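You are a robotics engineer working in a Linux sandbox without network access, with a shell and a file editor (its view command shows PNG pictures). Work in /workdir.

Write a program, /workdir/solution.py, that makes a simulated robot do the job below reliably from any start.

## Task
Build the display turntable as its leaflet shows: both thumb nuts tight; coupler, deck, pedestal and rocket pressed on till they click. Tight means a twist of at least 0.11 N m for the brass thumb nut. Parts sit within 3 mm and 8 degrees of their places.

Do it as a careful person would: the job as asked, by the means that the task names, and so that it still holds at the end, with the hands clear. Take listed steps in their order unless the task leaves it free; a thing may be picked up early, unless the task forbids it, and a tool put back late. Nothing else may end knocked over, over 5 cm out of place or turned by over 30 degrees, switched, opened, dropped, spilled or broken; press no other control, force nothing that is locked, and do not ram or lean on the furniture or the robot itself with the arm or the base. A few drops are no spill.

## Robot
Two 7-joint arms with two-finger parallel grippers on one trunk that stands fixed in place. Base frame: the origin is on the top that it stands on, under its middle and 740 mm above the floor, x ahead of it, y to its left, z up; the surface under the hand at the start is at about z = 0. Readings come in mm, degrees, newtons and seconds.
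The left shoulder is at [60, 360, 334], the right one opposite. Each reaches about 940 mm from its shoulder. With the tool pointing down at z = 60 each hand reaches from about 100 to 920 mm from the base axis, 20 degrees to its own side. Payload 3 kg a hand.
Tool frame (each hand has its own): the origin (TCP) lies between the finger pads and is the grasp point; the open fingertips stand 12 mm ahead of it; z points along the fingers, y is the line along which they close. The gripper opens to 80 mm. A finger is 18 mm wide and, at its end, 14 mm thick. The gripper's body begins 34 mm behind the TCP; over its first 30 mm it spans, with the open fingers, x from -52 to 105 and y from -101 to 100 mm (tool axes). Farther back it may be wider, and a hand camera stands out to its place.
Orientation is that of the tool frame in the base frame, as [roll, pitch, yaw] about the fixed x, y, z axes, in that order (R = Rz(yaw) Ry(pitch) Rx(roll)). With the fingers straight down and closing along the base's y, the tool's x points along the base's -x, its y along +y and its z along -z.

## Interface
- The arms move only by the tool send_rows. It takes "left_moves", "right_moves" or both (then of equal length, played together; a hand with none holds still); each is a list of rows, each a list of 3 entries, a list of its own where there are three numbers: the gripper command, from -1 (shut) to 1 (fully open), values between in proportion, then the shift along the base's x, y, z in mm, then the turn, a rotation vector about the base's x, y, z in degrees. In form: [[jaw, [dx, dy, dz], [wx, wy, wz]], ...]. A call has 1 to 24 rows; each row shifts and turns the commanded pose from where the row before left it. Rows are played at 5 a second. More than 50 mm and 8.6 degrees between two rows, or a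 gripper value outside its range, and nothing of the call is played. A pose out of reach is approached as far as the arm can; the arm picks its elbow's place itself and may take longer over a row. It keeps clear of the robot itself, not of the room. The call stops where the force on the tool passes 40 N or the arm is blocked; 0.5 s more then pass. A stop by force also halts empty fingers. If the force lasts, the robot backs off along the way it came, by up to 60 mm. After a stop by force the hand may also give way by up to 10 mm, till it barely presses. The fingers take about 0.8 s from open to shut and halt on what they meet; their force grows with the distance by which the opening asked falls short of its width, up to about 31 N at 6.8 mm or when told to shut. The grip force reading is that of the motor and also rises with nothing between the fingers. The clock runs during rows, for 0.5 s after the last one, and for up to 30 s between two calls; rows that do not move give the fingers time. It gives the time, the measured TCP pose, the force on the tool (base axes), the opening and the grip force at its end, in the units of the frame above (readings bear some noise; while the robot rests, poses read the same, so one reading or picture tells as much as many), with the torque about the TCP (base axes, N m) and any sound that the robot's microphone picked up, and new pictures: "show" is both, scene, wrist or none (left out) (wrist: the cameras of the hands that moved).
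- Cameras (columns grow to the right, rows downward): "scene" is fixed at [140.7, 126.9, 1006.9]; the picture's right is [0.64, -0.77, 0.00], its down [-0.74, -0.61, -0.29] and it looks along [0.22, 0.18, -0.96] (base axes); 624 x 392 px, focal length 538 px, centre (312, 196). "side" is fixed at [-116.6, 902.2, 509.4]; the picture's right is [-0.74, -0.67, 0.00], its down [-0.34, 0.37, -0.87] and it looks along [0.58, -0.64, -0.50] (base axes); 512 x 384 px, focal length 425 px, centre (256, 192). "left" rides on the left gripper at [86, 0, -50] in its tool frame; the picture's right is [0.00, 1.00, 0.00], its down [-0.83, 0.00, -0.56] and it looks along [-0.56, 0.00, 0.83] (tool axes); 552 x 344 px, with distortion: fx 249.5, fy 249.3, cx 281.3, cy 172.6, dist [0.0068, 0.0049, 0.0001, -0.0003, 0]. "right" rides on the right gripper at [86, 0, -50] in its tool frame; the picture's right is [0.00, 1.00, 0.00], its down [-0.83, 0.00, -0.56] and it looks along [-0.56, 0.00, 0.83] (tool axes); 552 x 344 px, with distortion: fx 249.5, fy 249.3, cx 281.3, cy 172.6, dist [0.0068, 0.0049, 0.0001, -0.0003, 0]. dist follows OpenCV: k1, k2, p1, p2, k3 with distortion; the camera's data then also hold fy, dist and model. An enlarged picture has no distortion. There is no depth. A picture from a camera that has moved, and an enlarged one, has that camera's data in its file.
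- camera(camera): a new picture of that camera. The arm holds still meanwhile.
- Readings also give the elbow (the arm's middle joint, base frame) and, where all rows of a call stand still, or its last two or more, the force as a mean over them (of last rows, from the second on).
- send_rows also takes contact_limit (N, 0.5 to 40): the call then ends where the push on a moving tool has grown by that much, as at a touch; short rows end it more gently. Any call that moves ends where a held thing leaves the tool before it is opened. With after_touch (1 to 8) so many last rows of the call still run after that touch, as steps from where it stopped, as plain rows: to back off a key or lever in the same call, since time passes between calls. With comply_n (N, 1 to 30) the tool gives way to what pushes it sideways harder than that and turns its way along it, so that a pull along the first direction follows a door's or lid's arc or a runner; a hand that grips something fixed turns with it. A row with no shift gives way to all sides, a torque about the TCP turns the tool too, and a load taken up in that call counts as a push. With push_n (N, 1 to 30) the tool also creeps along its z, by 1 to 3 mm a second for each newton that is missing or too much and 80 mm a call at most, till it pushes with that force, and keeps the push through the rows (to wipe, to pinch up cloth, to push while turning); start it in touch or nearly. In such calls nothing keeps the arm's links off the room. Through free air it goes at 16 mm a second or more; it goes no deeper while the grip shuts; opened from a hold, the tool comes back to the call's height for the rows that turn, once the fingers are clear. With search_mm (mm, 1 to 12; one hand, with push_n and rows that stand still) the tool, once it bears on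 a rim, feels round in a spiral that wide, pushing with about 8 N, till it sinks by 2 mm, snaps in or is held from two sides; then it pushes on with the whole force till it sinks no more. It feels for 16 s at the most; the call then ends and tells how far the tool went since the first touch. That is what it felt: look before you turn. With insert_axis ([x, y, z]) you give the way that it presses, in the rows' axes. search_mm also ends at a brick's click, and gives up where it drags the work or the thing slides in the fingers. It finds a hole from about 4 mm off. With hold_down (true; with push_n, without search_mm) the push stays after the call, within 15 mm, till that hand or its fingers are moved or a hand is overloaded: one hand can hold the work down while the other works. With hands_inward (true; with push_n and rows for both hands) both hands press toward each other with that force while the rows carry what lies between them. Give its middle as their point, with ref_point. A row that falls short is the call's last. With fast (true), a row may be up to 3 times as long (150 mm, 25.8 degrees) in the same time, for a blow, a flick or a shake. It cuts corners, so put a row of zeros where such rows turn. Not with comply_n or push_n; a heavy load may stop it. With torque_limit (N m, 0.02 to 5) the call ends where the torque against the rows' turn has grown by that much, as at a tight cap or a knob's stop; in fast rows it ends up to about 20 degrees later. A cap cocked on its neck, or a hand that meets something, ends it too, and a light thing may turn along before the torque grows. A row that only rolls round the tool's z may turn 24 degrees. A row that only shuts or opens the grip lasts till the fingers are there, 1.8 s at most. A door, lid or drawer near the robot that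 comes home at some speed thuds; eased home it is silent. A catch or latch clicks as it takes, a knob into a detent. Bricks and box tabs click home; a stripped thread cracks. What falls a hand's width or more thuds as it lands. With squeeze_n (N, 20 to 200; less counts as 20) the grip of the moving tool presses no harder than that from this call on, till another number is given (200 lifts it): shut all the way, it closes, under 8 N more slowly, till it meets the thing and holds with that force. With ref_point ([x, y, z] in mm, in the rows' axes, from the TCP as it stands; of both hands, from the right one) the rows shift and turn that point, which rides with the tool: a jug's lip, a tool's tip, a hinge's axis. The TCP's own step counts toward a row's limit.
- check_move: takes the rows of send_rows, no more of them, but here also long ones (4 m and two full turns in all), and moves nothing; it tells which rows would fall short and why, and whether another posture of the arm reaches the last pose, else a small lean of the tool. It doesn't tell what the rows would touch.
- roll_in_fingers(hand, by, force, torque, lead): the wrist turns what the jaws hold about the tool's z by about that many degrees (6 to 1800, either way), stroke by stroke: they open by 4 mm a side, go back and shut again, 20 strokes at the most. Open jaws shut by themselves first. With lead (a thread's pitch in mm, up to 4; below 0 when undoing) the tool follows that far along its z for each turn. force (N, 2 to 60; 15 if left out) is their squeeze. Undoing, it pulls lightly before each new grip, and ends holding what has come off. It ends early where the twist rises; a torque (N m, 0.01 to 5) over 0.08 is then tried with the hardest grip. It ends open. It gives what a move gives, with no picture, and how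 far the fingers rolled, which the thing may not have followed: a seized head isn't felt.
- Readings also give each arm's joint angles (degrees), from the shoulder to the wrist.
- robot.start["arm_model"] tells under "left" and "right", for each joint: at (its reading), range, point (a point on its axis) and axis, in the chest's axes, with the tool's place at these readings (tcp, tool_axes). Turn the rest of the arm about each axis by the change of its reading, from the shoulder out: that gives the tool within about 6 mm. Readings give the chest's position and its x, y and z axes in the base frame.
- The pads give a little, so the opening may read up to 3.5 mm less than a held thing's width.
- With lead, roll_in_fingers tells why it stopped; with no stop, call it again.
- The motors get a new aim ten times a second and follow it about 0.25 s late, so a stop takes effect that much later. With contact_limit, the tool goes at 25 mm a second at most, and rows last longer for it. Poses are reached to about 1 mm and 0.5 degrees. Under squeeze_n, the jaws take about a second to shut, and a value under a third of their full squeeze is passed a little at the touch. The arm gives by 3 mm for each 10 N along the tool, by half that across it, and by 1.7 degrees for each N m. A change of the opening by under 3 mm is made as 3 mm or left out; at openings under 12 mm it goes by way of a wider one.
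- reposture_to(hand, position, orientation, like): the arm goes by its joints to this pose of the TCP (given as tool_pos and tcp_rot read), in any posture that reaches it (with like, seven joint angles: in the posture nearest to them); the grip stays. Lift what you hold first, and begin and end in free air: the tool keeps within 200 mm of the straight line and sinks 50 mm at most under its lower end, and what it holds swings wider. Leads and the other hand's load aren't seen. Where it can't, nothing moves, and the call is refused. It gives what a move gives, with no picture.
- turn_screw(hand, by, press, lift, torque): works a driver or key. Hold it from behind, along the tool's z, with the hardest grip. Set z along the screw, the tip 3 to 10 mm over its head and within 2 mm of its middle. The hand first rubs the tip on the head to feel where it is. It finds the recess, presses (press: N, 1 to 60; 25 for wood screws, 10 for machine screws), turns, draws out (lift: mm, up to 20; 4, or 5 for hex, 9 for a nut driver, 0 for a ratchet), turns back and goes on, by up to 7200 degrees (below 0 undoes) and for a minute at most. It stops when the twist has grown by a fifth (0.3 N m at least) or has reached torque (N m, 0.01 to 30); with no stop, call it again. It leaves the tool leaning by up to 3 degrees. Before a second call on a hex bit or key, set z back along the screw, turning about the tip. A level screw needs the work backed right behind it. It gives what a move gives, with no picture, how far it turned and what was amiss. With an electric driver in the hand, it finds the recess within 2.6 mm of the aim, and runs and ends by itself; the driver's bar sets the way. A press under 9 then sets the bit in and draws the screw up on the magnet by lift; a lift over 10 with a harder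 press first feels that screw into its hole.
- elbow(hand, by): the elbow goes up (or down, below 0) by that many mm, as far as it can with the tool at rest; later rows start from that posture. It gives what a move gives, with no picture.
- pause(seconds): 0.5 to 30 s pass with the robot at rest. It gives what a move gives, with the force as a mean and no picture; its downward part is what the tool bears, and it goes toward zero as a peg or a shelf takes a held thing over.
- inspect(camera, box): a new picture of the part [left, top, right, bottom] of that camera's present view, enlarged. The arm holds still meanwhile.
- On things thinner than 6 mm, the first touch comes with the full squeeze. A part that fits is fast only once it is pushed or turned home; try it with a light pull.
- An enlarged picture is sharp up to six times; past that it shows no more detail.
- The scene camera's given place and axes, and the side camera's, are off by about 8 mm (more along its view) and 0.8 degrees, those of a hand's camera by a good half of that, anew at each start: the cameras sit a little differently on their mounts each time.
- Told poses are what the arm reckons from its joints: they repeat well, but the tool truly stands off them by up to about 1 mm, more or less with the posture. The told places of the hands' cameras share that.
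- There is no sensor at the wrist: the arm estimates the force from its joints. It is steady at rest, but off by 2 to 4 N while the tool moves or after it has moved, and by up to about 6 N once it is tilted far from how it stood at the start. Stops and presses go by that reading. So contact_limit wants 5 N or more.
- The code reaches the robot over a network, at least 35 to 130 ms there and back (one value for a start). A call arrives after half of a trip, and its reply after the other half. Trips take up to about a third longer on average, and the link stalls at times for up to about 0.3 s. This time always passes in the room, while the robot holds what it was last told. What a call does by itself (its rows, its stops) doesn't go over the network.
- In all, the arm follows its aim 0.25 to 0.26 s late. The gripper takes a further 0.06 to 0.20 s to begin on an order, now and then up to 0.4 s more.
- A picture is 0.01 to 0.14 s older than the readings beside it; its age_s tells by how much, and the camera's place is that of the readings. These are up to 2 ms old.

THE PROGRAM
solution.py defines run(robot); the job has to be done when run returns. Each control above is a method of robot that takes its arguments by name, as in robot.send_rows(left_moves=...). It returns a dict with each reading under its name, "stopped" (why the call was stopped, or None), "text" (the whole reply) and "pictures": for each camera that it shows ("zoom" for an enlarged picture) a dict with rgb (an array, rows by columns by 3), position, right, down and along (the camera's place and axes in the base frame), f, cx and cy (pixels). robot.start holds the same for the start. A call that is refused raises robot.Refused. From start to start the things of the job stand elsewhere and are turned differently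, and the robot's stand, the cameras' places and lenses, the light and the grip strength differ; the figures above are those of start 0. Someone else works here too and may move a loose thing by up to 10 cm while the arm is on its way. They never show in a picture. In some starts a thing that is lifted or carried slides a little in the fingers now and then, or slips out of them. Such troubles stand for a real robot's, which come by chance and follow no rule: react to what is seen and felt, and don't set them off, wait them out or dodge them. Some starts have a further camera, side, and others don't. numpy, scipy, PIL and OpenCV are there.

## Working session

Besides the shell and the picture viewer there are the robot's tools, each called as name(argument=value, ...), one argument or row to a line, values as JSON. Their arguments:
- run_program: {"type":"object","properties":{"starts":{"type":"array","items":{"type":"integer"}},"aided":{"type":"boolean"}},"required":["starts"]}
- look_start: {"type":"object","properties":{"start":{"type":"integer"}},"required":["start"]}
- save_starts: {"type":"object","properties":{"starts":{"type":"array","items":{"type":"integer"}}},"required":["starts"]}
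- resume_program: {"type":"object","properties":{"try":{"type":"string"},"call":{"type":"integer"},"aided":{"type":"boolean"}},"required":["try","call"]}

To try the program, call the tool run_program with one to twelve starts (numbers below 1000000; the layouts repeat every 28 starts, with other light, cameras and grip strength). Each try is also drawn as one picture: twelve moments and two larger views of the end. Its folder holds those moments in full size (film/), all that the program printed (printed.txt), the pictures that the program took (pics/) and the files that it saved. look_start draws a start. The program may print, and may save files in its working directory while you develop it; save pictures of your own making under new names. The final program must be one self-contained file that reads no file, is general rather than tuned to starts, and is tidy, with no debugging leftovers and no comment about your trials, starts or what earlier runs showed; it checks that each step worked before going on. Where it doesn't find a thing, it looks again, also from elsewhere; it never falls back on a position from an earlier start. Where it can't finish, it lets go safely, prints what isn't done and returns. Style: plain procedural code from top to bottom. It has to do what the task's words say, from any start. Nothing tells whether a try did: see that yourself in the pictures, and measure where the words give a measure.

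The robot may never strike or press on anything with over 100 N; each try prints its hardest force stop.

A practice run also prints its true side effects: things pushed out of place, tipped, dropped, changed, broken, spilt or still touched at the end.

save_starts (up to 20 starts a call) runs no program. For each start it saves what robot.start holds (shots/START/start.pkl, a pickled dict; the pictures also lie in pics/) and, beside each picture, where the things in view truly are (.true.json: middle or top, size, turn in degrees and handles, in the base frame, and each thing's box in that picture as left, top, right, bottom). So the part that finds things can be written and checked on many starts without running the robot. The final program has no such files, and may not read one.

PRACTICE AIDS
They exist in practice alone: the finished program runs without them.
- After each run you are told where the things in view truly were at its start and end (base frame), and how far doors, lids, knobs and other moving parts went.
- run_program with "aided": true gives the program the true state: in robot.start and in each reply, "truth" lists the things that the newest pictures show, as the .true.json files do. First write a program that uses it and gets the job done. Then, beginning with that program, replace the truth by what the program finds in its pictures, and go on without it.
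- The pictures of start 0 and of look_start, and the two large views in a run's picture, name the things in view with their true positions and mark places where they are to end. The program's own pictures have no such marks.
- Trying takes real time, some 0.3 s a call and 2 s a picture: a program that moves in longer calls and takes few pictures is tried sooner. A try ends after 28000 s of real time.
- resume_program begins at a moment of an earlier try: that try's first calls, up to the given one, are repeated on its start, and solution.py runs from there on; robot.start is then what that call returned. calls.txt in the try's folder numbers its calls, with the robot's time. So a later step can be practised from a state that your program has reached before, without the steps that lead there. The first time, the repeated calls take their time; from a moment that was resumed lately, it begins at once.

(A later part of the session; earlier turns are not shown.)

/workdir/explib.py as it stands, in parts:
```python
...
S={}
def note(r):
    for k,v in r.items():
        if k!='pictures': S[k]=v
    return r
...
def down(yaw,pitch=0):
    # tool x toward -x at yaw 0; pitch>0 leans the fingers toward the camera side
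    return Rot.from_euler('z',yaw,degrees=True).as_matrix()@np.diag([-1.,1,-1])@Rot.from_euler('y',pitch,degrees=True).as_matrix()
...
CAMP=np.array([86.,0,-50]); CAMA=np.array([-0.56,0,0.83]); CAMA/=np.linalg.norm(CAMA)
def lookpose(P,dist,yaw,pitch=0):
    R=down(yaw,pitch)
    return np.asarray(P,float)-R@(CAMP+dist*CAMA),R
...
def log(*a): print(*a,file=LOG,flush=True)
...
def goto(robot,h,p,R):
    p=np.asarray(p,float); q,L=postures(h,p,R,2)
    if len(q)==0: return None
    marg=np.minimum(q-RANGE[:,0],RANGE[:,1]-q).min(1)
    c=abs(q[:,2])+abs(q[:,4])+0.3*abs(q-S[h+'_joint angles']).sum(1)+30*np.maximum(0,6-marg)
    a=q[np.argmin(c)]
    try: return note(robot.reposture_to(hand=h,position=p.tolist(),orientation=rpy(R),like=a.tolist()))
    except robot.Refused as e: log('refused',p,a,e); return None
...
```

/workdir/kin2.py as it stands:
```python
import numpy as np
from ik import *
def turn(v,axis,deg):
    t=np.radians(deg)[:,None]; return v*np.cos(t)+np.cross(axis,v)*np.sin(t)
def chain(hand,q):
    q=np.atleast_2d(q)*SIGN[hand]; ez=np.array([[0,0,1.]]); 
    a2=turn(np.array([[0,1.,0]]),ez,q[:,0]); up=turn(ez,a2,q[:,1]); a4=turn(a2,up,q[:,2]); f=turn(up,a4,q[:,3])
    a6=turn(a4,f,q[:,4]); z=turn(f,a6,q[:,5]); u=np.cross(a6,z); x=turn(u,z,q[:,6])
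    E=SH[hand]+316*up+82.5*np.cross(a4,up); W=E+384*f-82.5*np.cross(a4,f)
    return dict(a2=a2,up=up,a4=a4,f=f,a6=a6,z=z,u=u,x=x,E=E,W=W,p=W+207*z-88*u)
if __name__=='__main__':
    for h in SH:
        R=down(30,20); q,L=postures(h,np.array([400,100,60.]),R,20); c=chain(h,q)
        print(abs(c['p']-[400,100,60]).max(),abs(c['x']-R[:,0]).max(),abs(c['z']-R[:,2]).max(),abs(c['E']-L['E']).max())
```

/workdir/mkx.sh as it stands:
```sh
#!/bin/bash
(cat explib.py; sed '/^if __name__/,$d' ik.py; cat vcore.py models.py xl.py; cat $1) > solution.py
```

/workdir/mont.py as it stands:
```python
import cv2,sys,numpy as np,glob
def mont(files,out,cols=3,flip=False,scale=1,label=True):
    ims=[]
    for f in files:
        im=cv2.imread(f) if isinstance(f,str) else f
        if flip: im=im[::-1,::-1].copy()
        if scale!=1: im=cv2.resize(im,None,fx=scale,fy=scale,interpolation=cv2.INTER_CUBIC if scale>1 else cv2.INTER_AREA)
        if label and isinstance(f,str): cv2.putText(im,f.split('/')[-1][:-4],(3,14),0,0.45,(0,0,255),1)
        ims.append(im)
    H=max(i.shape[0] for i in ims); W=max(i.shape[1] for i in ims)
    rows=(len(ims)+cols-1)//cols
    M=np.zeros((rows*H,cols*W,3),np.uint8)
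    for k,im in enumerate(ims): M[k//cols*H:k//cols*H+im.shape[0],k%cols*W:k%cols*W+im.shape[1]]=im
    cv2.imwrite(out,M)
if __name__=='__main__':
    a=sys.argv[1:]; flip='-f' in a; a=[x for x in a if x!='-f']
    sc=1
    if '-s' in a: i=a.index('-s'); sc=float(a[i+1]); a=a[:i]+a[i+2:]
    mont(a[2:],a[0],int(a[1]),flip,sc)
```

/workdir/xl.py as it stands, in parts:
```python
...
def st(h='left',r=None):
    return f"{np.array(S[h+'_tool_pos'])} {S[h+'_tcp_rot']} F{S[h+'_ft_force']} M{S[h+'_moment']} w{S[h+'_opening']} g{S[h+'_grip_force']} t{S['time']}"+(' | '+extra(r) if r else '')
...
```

```bash
cd /workdir
python3 - <<'EOF'
import pickle,cv2,numpy as np
from mont import mont
L=pickle.load(open('runs/009_start26/L.pkl','rb'))
F=[p['rgb'][:,:,::-1].copy() for p in L if p['name']=='finger' and p['hand']=='left']
mont([F[0],F[1],F[4],F[5]],'v/a.png',2,True,1.4)
EOF
cat shapefit.py; ls runs/009_start26/pics | head -5
```

```text
from vcore import *
from scipy.spatial import cKDTree
def shapefit(build,dims,free,obs,poses,dof,fixes,reaches,fixfree=True,verbose=True,viewfree=0):
    """obs: list of (view, pose index, fix index, screens). poses: list of T. dof: list of index lists into twist (base axes about model origin)."""
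    dims=dict(dims); poses=list(poses); fixes=list(fixes); J_=[np.eye(4)]*len(obs)
    for reach in reaches:
        m=build(**dims); D=[]
        for k in free:
            m2=build(**{**dims,k:dims[k]+0.02}); j=cKDTree(np.c_[m2['at'],abs(m2['way']),m2['solid']]).query(np.c_[m['at'],abs(m['way']),m['solid']])[1]
            dd=(m2['at'][j]-m['at'])/0.02; dd-=m['way']*(dd*m['way']).sum(1,keepdims=True); D.append(np.clip(dd,-3,3))
        npose=np.cumsum([0]+[len(x) for x in dof]); nf=len(free); N=nf+npose[-1]+6*len(fixes); N0=N; N+=6*len(obs)*bool(viewfree)
        A=[];b=[];w=[];own=[]
        for o,(v,pi,fi,scr) in enumerate(obs):
            v['cam']=v['told']@fixes[fi]@J_[o]; T=poses[pi]
            i,u,n=outline(v,m,T,scr(v) if scr else ())
            if len(i)==0: continue
            off,q=edges(v,u,n,reach); P=moved(T,m['at'][i]); c=moved(inv(v['cam']),P)
            gc=np.c_[n,-(n*c[:,:2]).sum(1)/c[:,2]]*v['f']/c[:,2:]; g=gc@v['cam'][:3,:3].T
            J=np.zeros((len(i),N))
            for k in range(nf): J[:,k]=(g*(D[k][i]@T[:3,:3].T)).sum(1)
            J[:,nf+npose[pi]:nf+npose[pi+1]]=np.c_[g,np.radians(np.cross(P-T[:3,3],g))][:,dof[pi]]
            k=nf+npose[-1]+6*fi; J[:,k:k+6]=-np.c_[gc,np.radians(np.cross(c,gc))]
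            if viewfree: J[:,N0+6*o:N0+6*o+6]=J[:,k:k+6]
            A.append(J); b.append(off); w.append(q*m['weight'][i]); own.append(np.full(len(i),o))
        A=np.vstack(A); b=np.concatenate(b); w=np.concatenate(w); x=np.zeros(N); own=np.concatenate(own)
        reg=np.r_[np.full(nf,0.3),np.full(npose[-1],0.01),np.full(6*len(fixes),0.01 if fixfree else 1e8),np.tile([1,1,1,20,20,20],len(obs))*viewfree if viewfree else []]
        for sc in (1,0.6,0.4,0.3,0.3):
            r=b-A@x; ww=w/(1+(r/max(0.5,reach*sc*0.7))**2)**2
            x=np.linalg.solve(A.T@(A*ww[:,None])+np.diag(reg),A.T@(ww*b))
        for k in range(nf): dims[free[k]]+=x[k]
        for pi in range(len(poses)):
            t=np.zeros(6); t[dof[pi]]=x[nf+npose[pi]:nf+npose[pi+1]]; T=poses[pi].copy(); T[:3,:3]=frame(turn=t[3:])[:3,:3]@T[:3,:3]; T[:3,3]+=t[:3]; poses[pi]=T
        for fi in range(len(fixes)):
            k=nf+npose[-1]+6*fi; fixes[fi]=fixes[fi]@frame(x[k:k+3],x[k+3:k+6])
        if viewfree:
            for o in range(len(obs)): J_[o]=J_[o]@frame(x[N0+6*o:N0+6*o+3],x[N0+6*o+3:N0+6*o+6])
    r=b-A@x
    for o,(v,pi,fi,scr) in enumerate(obs): v['cam']=v['told']@fixes[fi]@J_[o]
    if verbose: print('med|r|',np.median(abs(r[w>0.2])).round(3),'in1px',np.average(abs(r)<1,weights=w).round(2),{k:round(float(dims[k]),2) for k in free})
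    return dims,poses,fixes
def vec(T): return np.r_[T[:3,3],Rotation.from_matrix(T[:3,:3]).as_rotvec(degrees=True)]
np.set_printoptions(precision=2,suppress=True,linewidth=200)
000_left.json
000_left.png
000_right.json
000_right.png
000_scene.json
```

View /workdir/v/a.png

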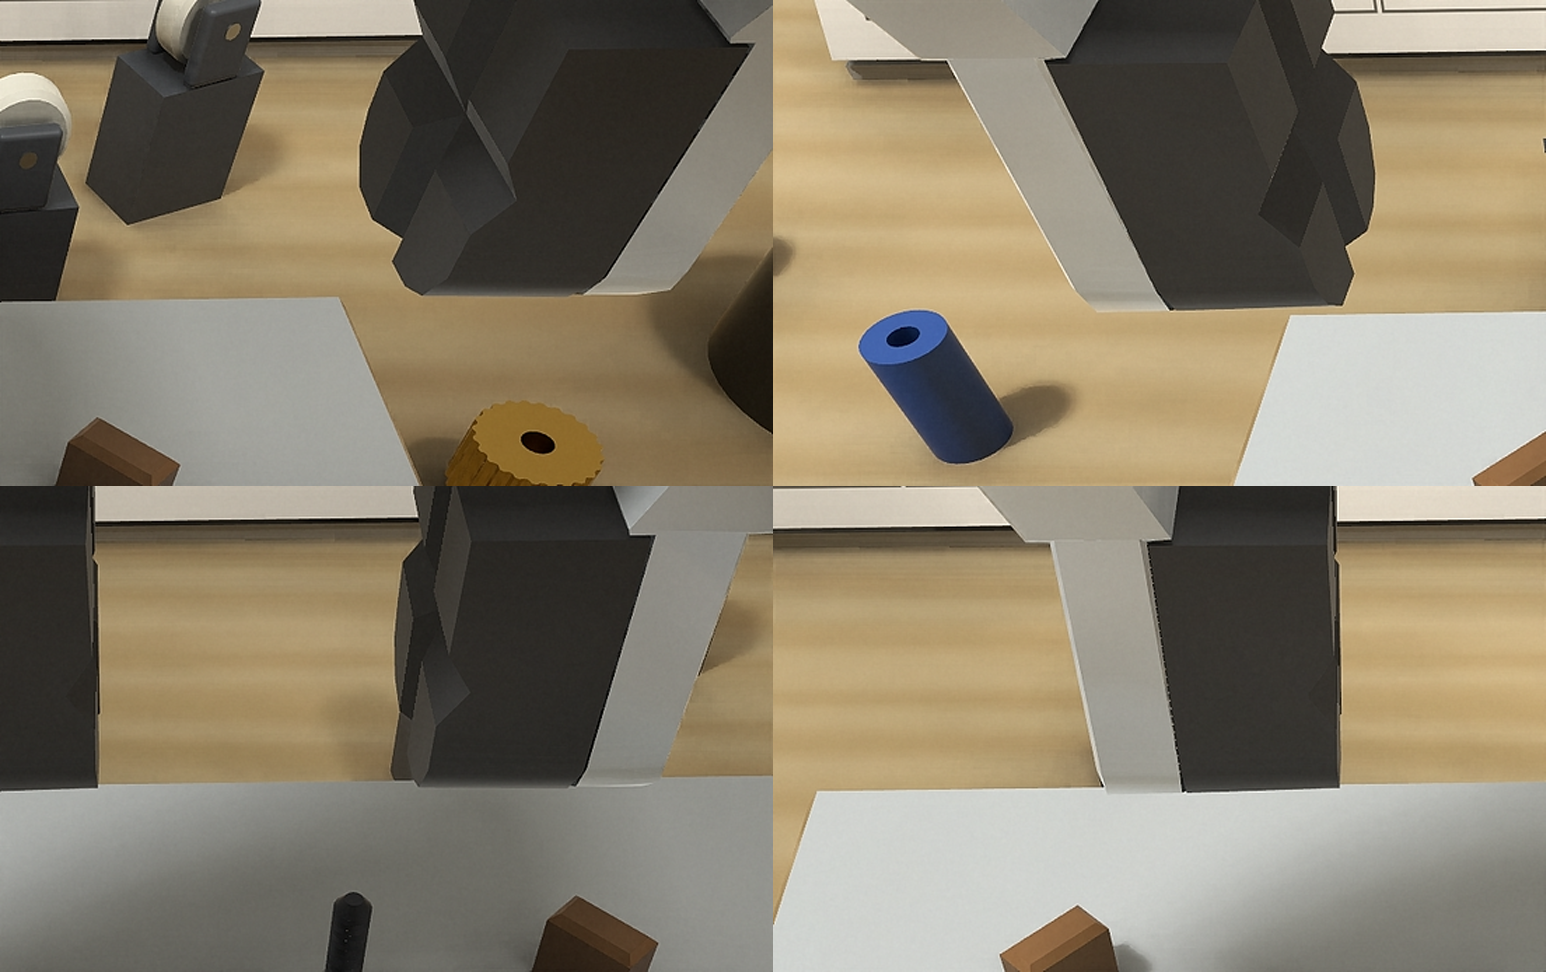

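```bash
cd /workdir && cat > e15.py <<'EOF'
def snap(robot,h,L,name,box):
    r=robot.inspect(camera=h,box=[int(b) for b in box]); z=dict(r['pictures']['zoom']); z['read']={k:v for k,v in S.items() if k not in('text','truth','arm_model')}; z['hand']=h; z['name']=name; z['truth']=r.get('truth'); z['box']=box; L.append(z); return r
def run(robot):
    note(robot.start); L=[]; TR={}
    start={k:{a:b for a,b in p.items() if a!='rgb'} for k,p in robot.start['pictures'].items()}
    note(robot.send_rows(left_moves=[[1,[0,0,25],[0,0,0]]]*3,right_moves=[[1,[0,0,30],[0,0,0]]]*3))
    r=goto(robot,'right',[400,-480,420],down(0)); log(st('right',r))
    h='left'; R=down(0,34)
    for y in (660,420,180,-60):
        r=goto(robot,h,np.array([370,y,470.])-R@CAMP,R); log(st(h,r),S[h+'_joint angles']); note(robot.pause(seconds=0.5))
        for t in snap(robot,h,L,'wide',[0,0,552,344])['truth']: TR[t['name'],tuple(t['centre'])]=t
        for k in range(2): snap(robot,h,L,'z2',[138,k*160,414,k*160+184])
        for k in range(3): snap(robot,h,L,'z3',[184,k*105,368,k*105+115])
        if y==180: snap(robot,h,L,'finger',[120,170,440,344])
    P=[t for t in TR.values() if 'plinth' in t['name']][0]['centre']; P=np.array([P[0],P[1],26.])
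    for yaw in (0,-40,40,-90,90):
        q,R=lookpose(P,270,yaw,10)
        r=goto(robot,h,q,R)
        if r: log(st(h,r),S[h+'_joint angles']); note(robot.pause(seconds=0.5)); snap(robot,h,L,'plinth',[126,72,426,272]); snap(robot,h,L,'finger',[120,170,440,344]); break
    pickle.dump(dict(L=L,truth=list(TR.values()),start=start,now={k:v for k,v in robot.start.items() if k not in('pictures','truth')}),open('L.pkl','wb'))
EOF
./mkx.sh e15.py
```

```text
(no output)
```

run_program(
  starts=[28,29,30,31],
  aided=true,
)

```text
start 28: the program ran to its end; ended at 22 s after 39 calls; force stops 0; side effects: none; picture: runs/031_start28/film.png
truly, at the start (base frame, mm): square turntable plinth middle [332.0, 261.0, 28.0], turned -92.0 degrees; teal gear motor middle [295.0, 414.0, 18.0], turned -90.0 degrees; nylon spacer middle [469.0, 552.0, 10.0], turned 31.0 degrees; nylon spacer middle [475.0, 485.0, 10.0], turned -8.0 degrees; roller post middle [450.0, 336.0, 21.0], turned 97.0 degrees; roller post middle [493.0, 404.0, 21.0], turned -63.0 degrees; roller post middle [517.0, 515.0, 21.0], turned 80.0 degrees; roller post middle [462.0, 281.0, 21.0], turned -166.0 degrees; brass thumb nut middle [448.0, 423.0, 7.0], turned -144.0 degrees; brass thumb nut middle [338.0, 487.0, 7.0], turned 136.0 degrees; cross coupler middle [150.0, 502.0, 13.0], turned 68.0 degrees; round card deck middle [353.0, 38.0, 10.0], turned -79.0 degrees; round pedestal middle [472.0, 229.0, 21.0], turned -166.0 degrees; model rocket middle [523.0, 0.0, 13.0], turned 60.0 degrees; turntable leaflet middle [634.0, 270.0, 133.0], turned -90.0 degrees; pin rack middle [390.0, 475.0, 7.0], turned -90.0 degrees
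truly, at the end (base frame, mm): square turntable plinth middle [332.0, 261.0, 28.0], turned -92.0 degrees; teal gear motor middle [295.0, 414.0, 18.0], turned -90.0 degrees; nylon spacer middle [469.0, 552.0, 10.0], turned 31.0 degrees; nylon spacer middle [475.0, 485.0, 10.0], turned -8.0 degrees; roller post middle [450.0, 336.0, 21.0], turned 97.0 degrees; roller post middle [493.0, 404.0, 21.0], turned -63.0 degrees; roller post middle [517.0, 515.0, 21.0], turned 80.0 degrees; roller post middle [462.0, 281.0, 21.0], turned -166.0 degrees; brass thumb nut middle [448.0, 423.0, 7.0], turned -144.0 degrees; brass thumb nut middle [338.0, 487.0, 7.0], turned 136.0 degrees; cross coupler middle [150.0, 502.0, 13.0], turned 68.0 degrees; round card deck middle [353.0, 38.0, 10.0], turned -79.0 degrees; round pedestal middle [472.0, 229.0, 21.0], turned -166.0 degrees; model rocket middle [523.0, 0.0, 13.0], turned 60.0 degrees; pin rack middle [390.0, 475.0, 7.0], turned -90.0 degrees; turntable leaflet middle [634.0, 270.0, 133.0], turned -90.0 degrees

start 29: the program ran to its end; ended at 22 s after 39 calls; force stops 0; side effects: none; picture: runs/031_start29/film.png
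truly, at the start (base frame, mm): square turntable plinth middle [346.0, 360.0, 28.0], turned -87.0 degrees; teal gear motor middle [301.0, 520.0, 18.0], turned -101.0 degrees; nylon spacer middle [492.0, 605.0, 10.0], turned 16.0 degrees; nylon spacer middle [182.0, 264.0, 10.0], turned -3.0 degrees; roller post middle [172.0, 583.0, 21.0], turned -20.0 degrees; roller post middle [420.0, 490.0, 21.0], turned -11.0 degrees; roller post middle [496.0, 426.0, 21.0], turned 149.0 degrees; roller post middle [211.0, 479.0, 21.0], turned 44.0 degrees; brass thumb nut middle [129.0, 459.0, 7.0], turned -44.0 degrees; brass thumb nut middle [444.0, 594.0, 7.0], turned -151.0 degrees; cross coupler middle [297.0, 649.0, 13.0], turned 22.0 degrees; round card deck middle [286.0, 149.0, 10.0], turned -82.0 degrees; round pedestal middle [581.0, 153.0, 21.0], turned -65.0 degrees; model rocket middle [468.0, 92.0, 15.0], turned 92.0 degrees; white patch lead middle [461.0, -22.0, 3.0]; turntable leaflet middle [630.0, 427.0, 133.0], turned -89.0 degrees
truly, at the end (base frame, mm): square turntable plinth middle [346.0, 360.0, 28.0], turned -87.0 degrees; teal gear motor middle [301.0, 520.0, 18.0], turned -101.0 degrees; nylon spacer middle [492.0, 605.0, 10.0], turned 16.0 degrees; nylon spacer middle [182.0, 264.0, 10.0], turned -3.0 degrees; roller post middle [172.0, 583.0, 21.0], turned -20.0 degrees; roller post middle [420.0, 490.0, 21.0], turned -11.0 degrees; roller post middle [496.0, 426.0, 21.0], turned 149.0 degrees; roller post middle [211.0, 479.0, 21.0], turned 44.0 degrees; brass thumb nut middle [129.0, 459.0, 7.0], turned -44.0 degrees; brass thumb nut middle [444.0, 594.0, 7.0], turned -151.0 degrees; cross coupler middle [297.0, 649.0, 13.0], turned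 22.0 degrees; round card deck middle [286.0, 149.0, 10.0], turned -82.0 degrees; round pedestal middle [581.0, 153.0, 21.0], turned -65.0 degrees; model rocket middle [468.0, 92.0, 15.0], turned 92.0 degrees; pin rack middle [390.0, 575.0, 7.0], turned -90.0 degrees; turntable leaflet middle [630.0, 427.0, 133.0], turned -89.0 degrees

start 30: the program ran to its end; ended at 19 s after 35 calls; force stops 0; side effects: none; picture: runs/031_start30/film.png
truly, at the start (base frame, mm): square turntable plinth middle [279.0, 314.0, 28.0], turned -95.0 degrees; teal gear motor middle [245.0, 464.0, 18.0], turned -90.0 degrees; nylon spacer middle [411.0, 365.0, 10.0], turned 105.0 degrees; nylon spacer middle [426.0, 541.0, 10.0], turned 5.0 degrees; roller post middle [469.0, 560.0, 21.0], turned 65.0 degrees; roller post middle [411.0, 321.0, 21.0], turned 1.0 degrees; roller post middle [301.0, 595.0, 21.0], turned -88.0 degrees; roller post middle [463.0, 302.0, 21.0], turned -25.0 degrees; brass thumb nut middle [390.0, 449.0, 7.0], turned 155.0 degrees; brass thumb nut middle [447.0, 426.0, 7.0], turned 21.0 degrees; cross coupler middle [104.0, 487.0, 13.0], turned 44.0 degrees; round card deck middle [206.0, 89.0, 10.0], turned -93.0 degrees; round pedestal middle [422.0, 220.0, 21.0], turned -94.0 degrees; model rocket middle [429.0, 72.0, 13.0], turned -124.0 degrees; turntable leaflet middle [584.0, 320.0, 133.0], turned -90.0 degrees; pin rack middle [340.0, 525.0, 7.0], turned -90.0 degrees
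truly, at the end (base frame, mm): square turntable plinth middle [279.0, 314.0, 28.0], turned -95.0 degrees; teal gear motor middle [245.0, 464.0, 18.0], turned -90.0 degrees; nylon spacer middle [411.0, 365.0, 10.0], turned 105.0 degrees; nylon spacer middle [426.0, 541.0, 10.0], turned 5.0 degrees; roller post middle [469.0, 560.0, 21.0], turned 65.0 degrees; roller post middle [411.0, 321.0, 21.0], turned 1.0 degrees; roller post middle [301.0, 595.0, 21.0], turned -88.0 degrees; roller post middle [463.0, 302.0, 21.0], turned -25.0 degrees; brass thumb nut middle [390.0, 449.0, 7.0], turned 155.0 degrees; brass thumb nut middle [447.0, 426.0, 7.0], turned 21.0 degrees; cross coupler middle [104.0, 487.0, 13.0], turned 44.0 degrees; round card deck middle [206.0, 89.0, 10.0], turned -93.0 degrees; round pedestal middle [422.0, 220.0, 21.0], turned -94.0 degrees; model rocket middle [429.0, 72.0, 13.0], turned -124.0 degrees; white patch lead middle [411.0, -72.0, 3.0]; blue patch lead middle [323.0, -72.0, 3.0]

start 31: the program ran to its end; ended at 23 s after 39 calls; force stops 0; side effects: none; picture: runs/031_start31/film.png
truly, at the start (base frame, mm): square turntable plinth middle [338.0, 262.0, 28.0], turned -92.0 degrees; teal gear motor middle [185.0, 444.0, 18.0], turned -135.0 degrees; nylon spacer middle [265.0, 475.0, 10.0], turned -80.0 degrees; nylon spacer middle [401.0, 385.0, 10.0], turned 135.0 degrees; roller post middle [525.0, 529.0, 21.0], turned 131.0 degrees; roller post middle [486.0, 420.0, 21.0], turned 65.0 degrees; roller post middle [197.0, 283.0, 21.0], turned -55.0 degrees; roller post middle [461.0, 338.0, 21.0], turned 26.0 degrees; brass thumb nut middle [472.0, 283.0, 7.0], turned 111.0 degrees; brass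 thumb nut middle [468.0, 237.0, 7.0], turned 47.0 degrees; cross coupler middle [259.0, 559.0, 13.0], turned 87.0 degrees; round card deck middle [225.0, 57.0, 10.0], turned -80.0 degrees; round pedestal middle [462.0, 82.0, 21.0], turned 107.0 degrees; model rocket middle [541.0, -21.0, 15.0], turned 139.0 degrees; white patch lead middle [461.0, -122.0, 3.0]; blue patch lead middle [373.0, -122.0, 3.0]
truly, at the end (base frame, mm): square turntable plinth middle [338.0, 262.0, 28.0], turned -92.0 degrees; teal gear motor middle [185.0, 444.0, 18.0], turned -135.0 degrees; nylon spacer middle [265.0, 475.0, 10.0], turned -80.0 degrees; nylon spacer middle [401.0, 385.0, 10.0], turned 135.0 degrees; roller post middle [525.0, 529.0, 21.0], turned 131.0 degrees; roller post middle [486.0, 420.0, 21.0], turned 65.0 degrees; roller post middle [197.0, 283.0, 21.0], turned -55.0 degrees; roller post middle [461.0, 338.0, 21.0], turned 26.0 degrees; brass thumb nut middle [472.0, 283.0, 7.0], turned 111.0 degrees; brass thumb nut middle [468.0, 237.0, 7.0], turned 47.0 degrees; cross coupler middle [259.0, 559.0, 13.0], turned 87.0 degrees; round card deck middle [225.0, 57.0, 10.0], turned -80.0 degrees; round pedestal middle [462.0, 82.0, 21.0], turned 107.0 degrees; model rocket middle [541.0, -21.0, 15.0], turned 139.0 degrees; pin rack middle [390.0, 475.0, 7.0], turned -90.0 degrees; turntable leaflet middle [634.0, 270.0, 133.0], turned -90.0 degrees
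```

```bash
cd /workdir; cut -c1-220 runs/031_start30/log.txt; python3 - <<'EOF'
import pickle,cv2,numpy as np
from mont import mont
ims=[]
for s in (28,29,30,31):
    L=pickle.load(open(f'runs/031_start{s}/L.pkl','rb'))['L']
    print([(p['name'],p['rgb'].shape[:2],round(p['f'])) for p in L][:8], len(L))
    ims+=[p['rgb'][:,:,::-1].copy() for p in L if p['name']=='wide'][:3]
mont(ims,'v/a.png',3,True,1)
L=pickle.load(open(f'runs/031_start29/L.pkl','rb'))['L']
mont([p['rgb'][:,:,::-1].copy() for p in L if p['name']=='z2'],'v/b.png',3,True,1)
EOF
```

```text
[ 400.  -480.1  419.8] [-179.7, 0.1, -179.9] F[-0.3, -1.4, -0.8] M[0.33, 0.1, 0.0] w79.9 g0.0 t4.0 | 
[413.7 660.5 380.9] [-179.9, -33.9, -179.9] F[0.0, -0.3, -0.6] M[-0.06, -0.28, 0.11] w79.9 g0.1 t5.7 |  [-49.2, 1.6, 17.1, 108.3, -17.7, 99.5, -30.1]
[413.7 420.  380.4] [-180.0, -34.0, 179.8] F[-0.3, 0.6, 0.0] M[-0.04, -0.16, 0.19] w79.9 g0.0 t9.4 |  [-13.6, -12.6, 6.1, 123.4, -3.4, 102.8, -8.0]
[413.4 179.8 380.5] [-179.8, -33.8, -180.0] F[-0.2, 0.2, 0.5] M[-0.08, -0.1, 0.2] w79.9 g0.2 t13.2 |  [23.0, -7.8, -2.3, 118.7, 11.5, 100.8, 19.8]
[413.5 -59.8 380.3] [-179.8, -34.0, 179.8] F[0.0, 0.0, -0.3] M[-0.02, -0.29, 0.08] w79.9 g0.2 t17.4 |  [40.4, 14.4, 1.1, 92.2, 21.9, 99.5, 39.9]
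[('wide', (347, 552), 252), ('z2', (347, 552), 471), ('z2', (347, 552), 472), ('z3', (347, 552), 749), ('z3', (347, 552), 749), ('z3', (347, 552), 749), ('wide', (347, 552), 252), ('z2', (347, 552), 471)] 27
[('wide', (347, 552), 252), ('z2', (347, 552), 471), ('z2', (347, 552), 472), ('z3', (347, 552), 749), ('z3', (347, 552), 749), ('z3', (347, 552), 749), ('wide', (347, 552), 252), ('z2', (347, 552), 471)] 27
[('wide', (347, 552), 252), ('z2', (347, 552), 471), ('z2', (347, 552), 472), ('z3', (347, 552), 749), ('z3', (347, 552), 749), ('z3', (347, 552), 749), ('wide', (347, 552), 252), ('z2', (347, 552), 471)] 25
[('wide', (347, 552), 252), ('z2', (347, 552), 471), ('z2', (347, 552), 472), ('z3', (347, 552), 749), ('z3', (347, 552), 749), ('z3', (347, 552), 749), ('wide', (347, 552), 252), ('z2', (347, 552), 471)] 27
```

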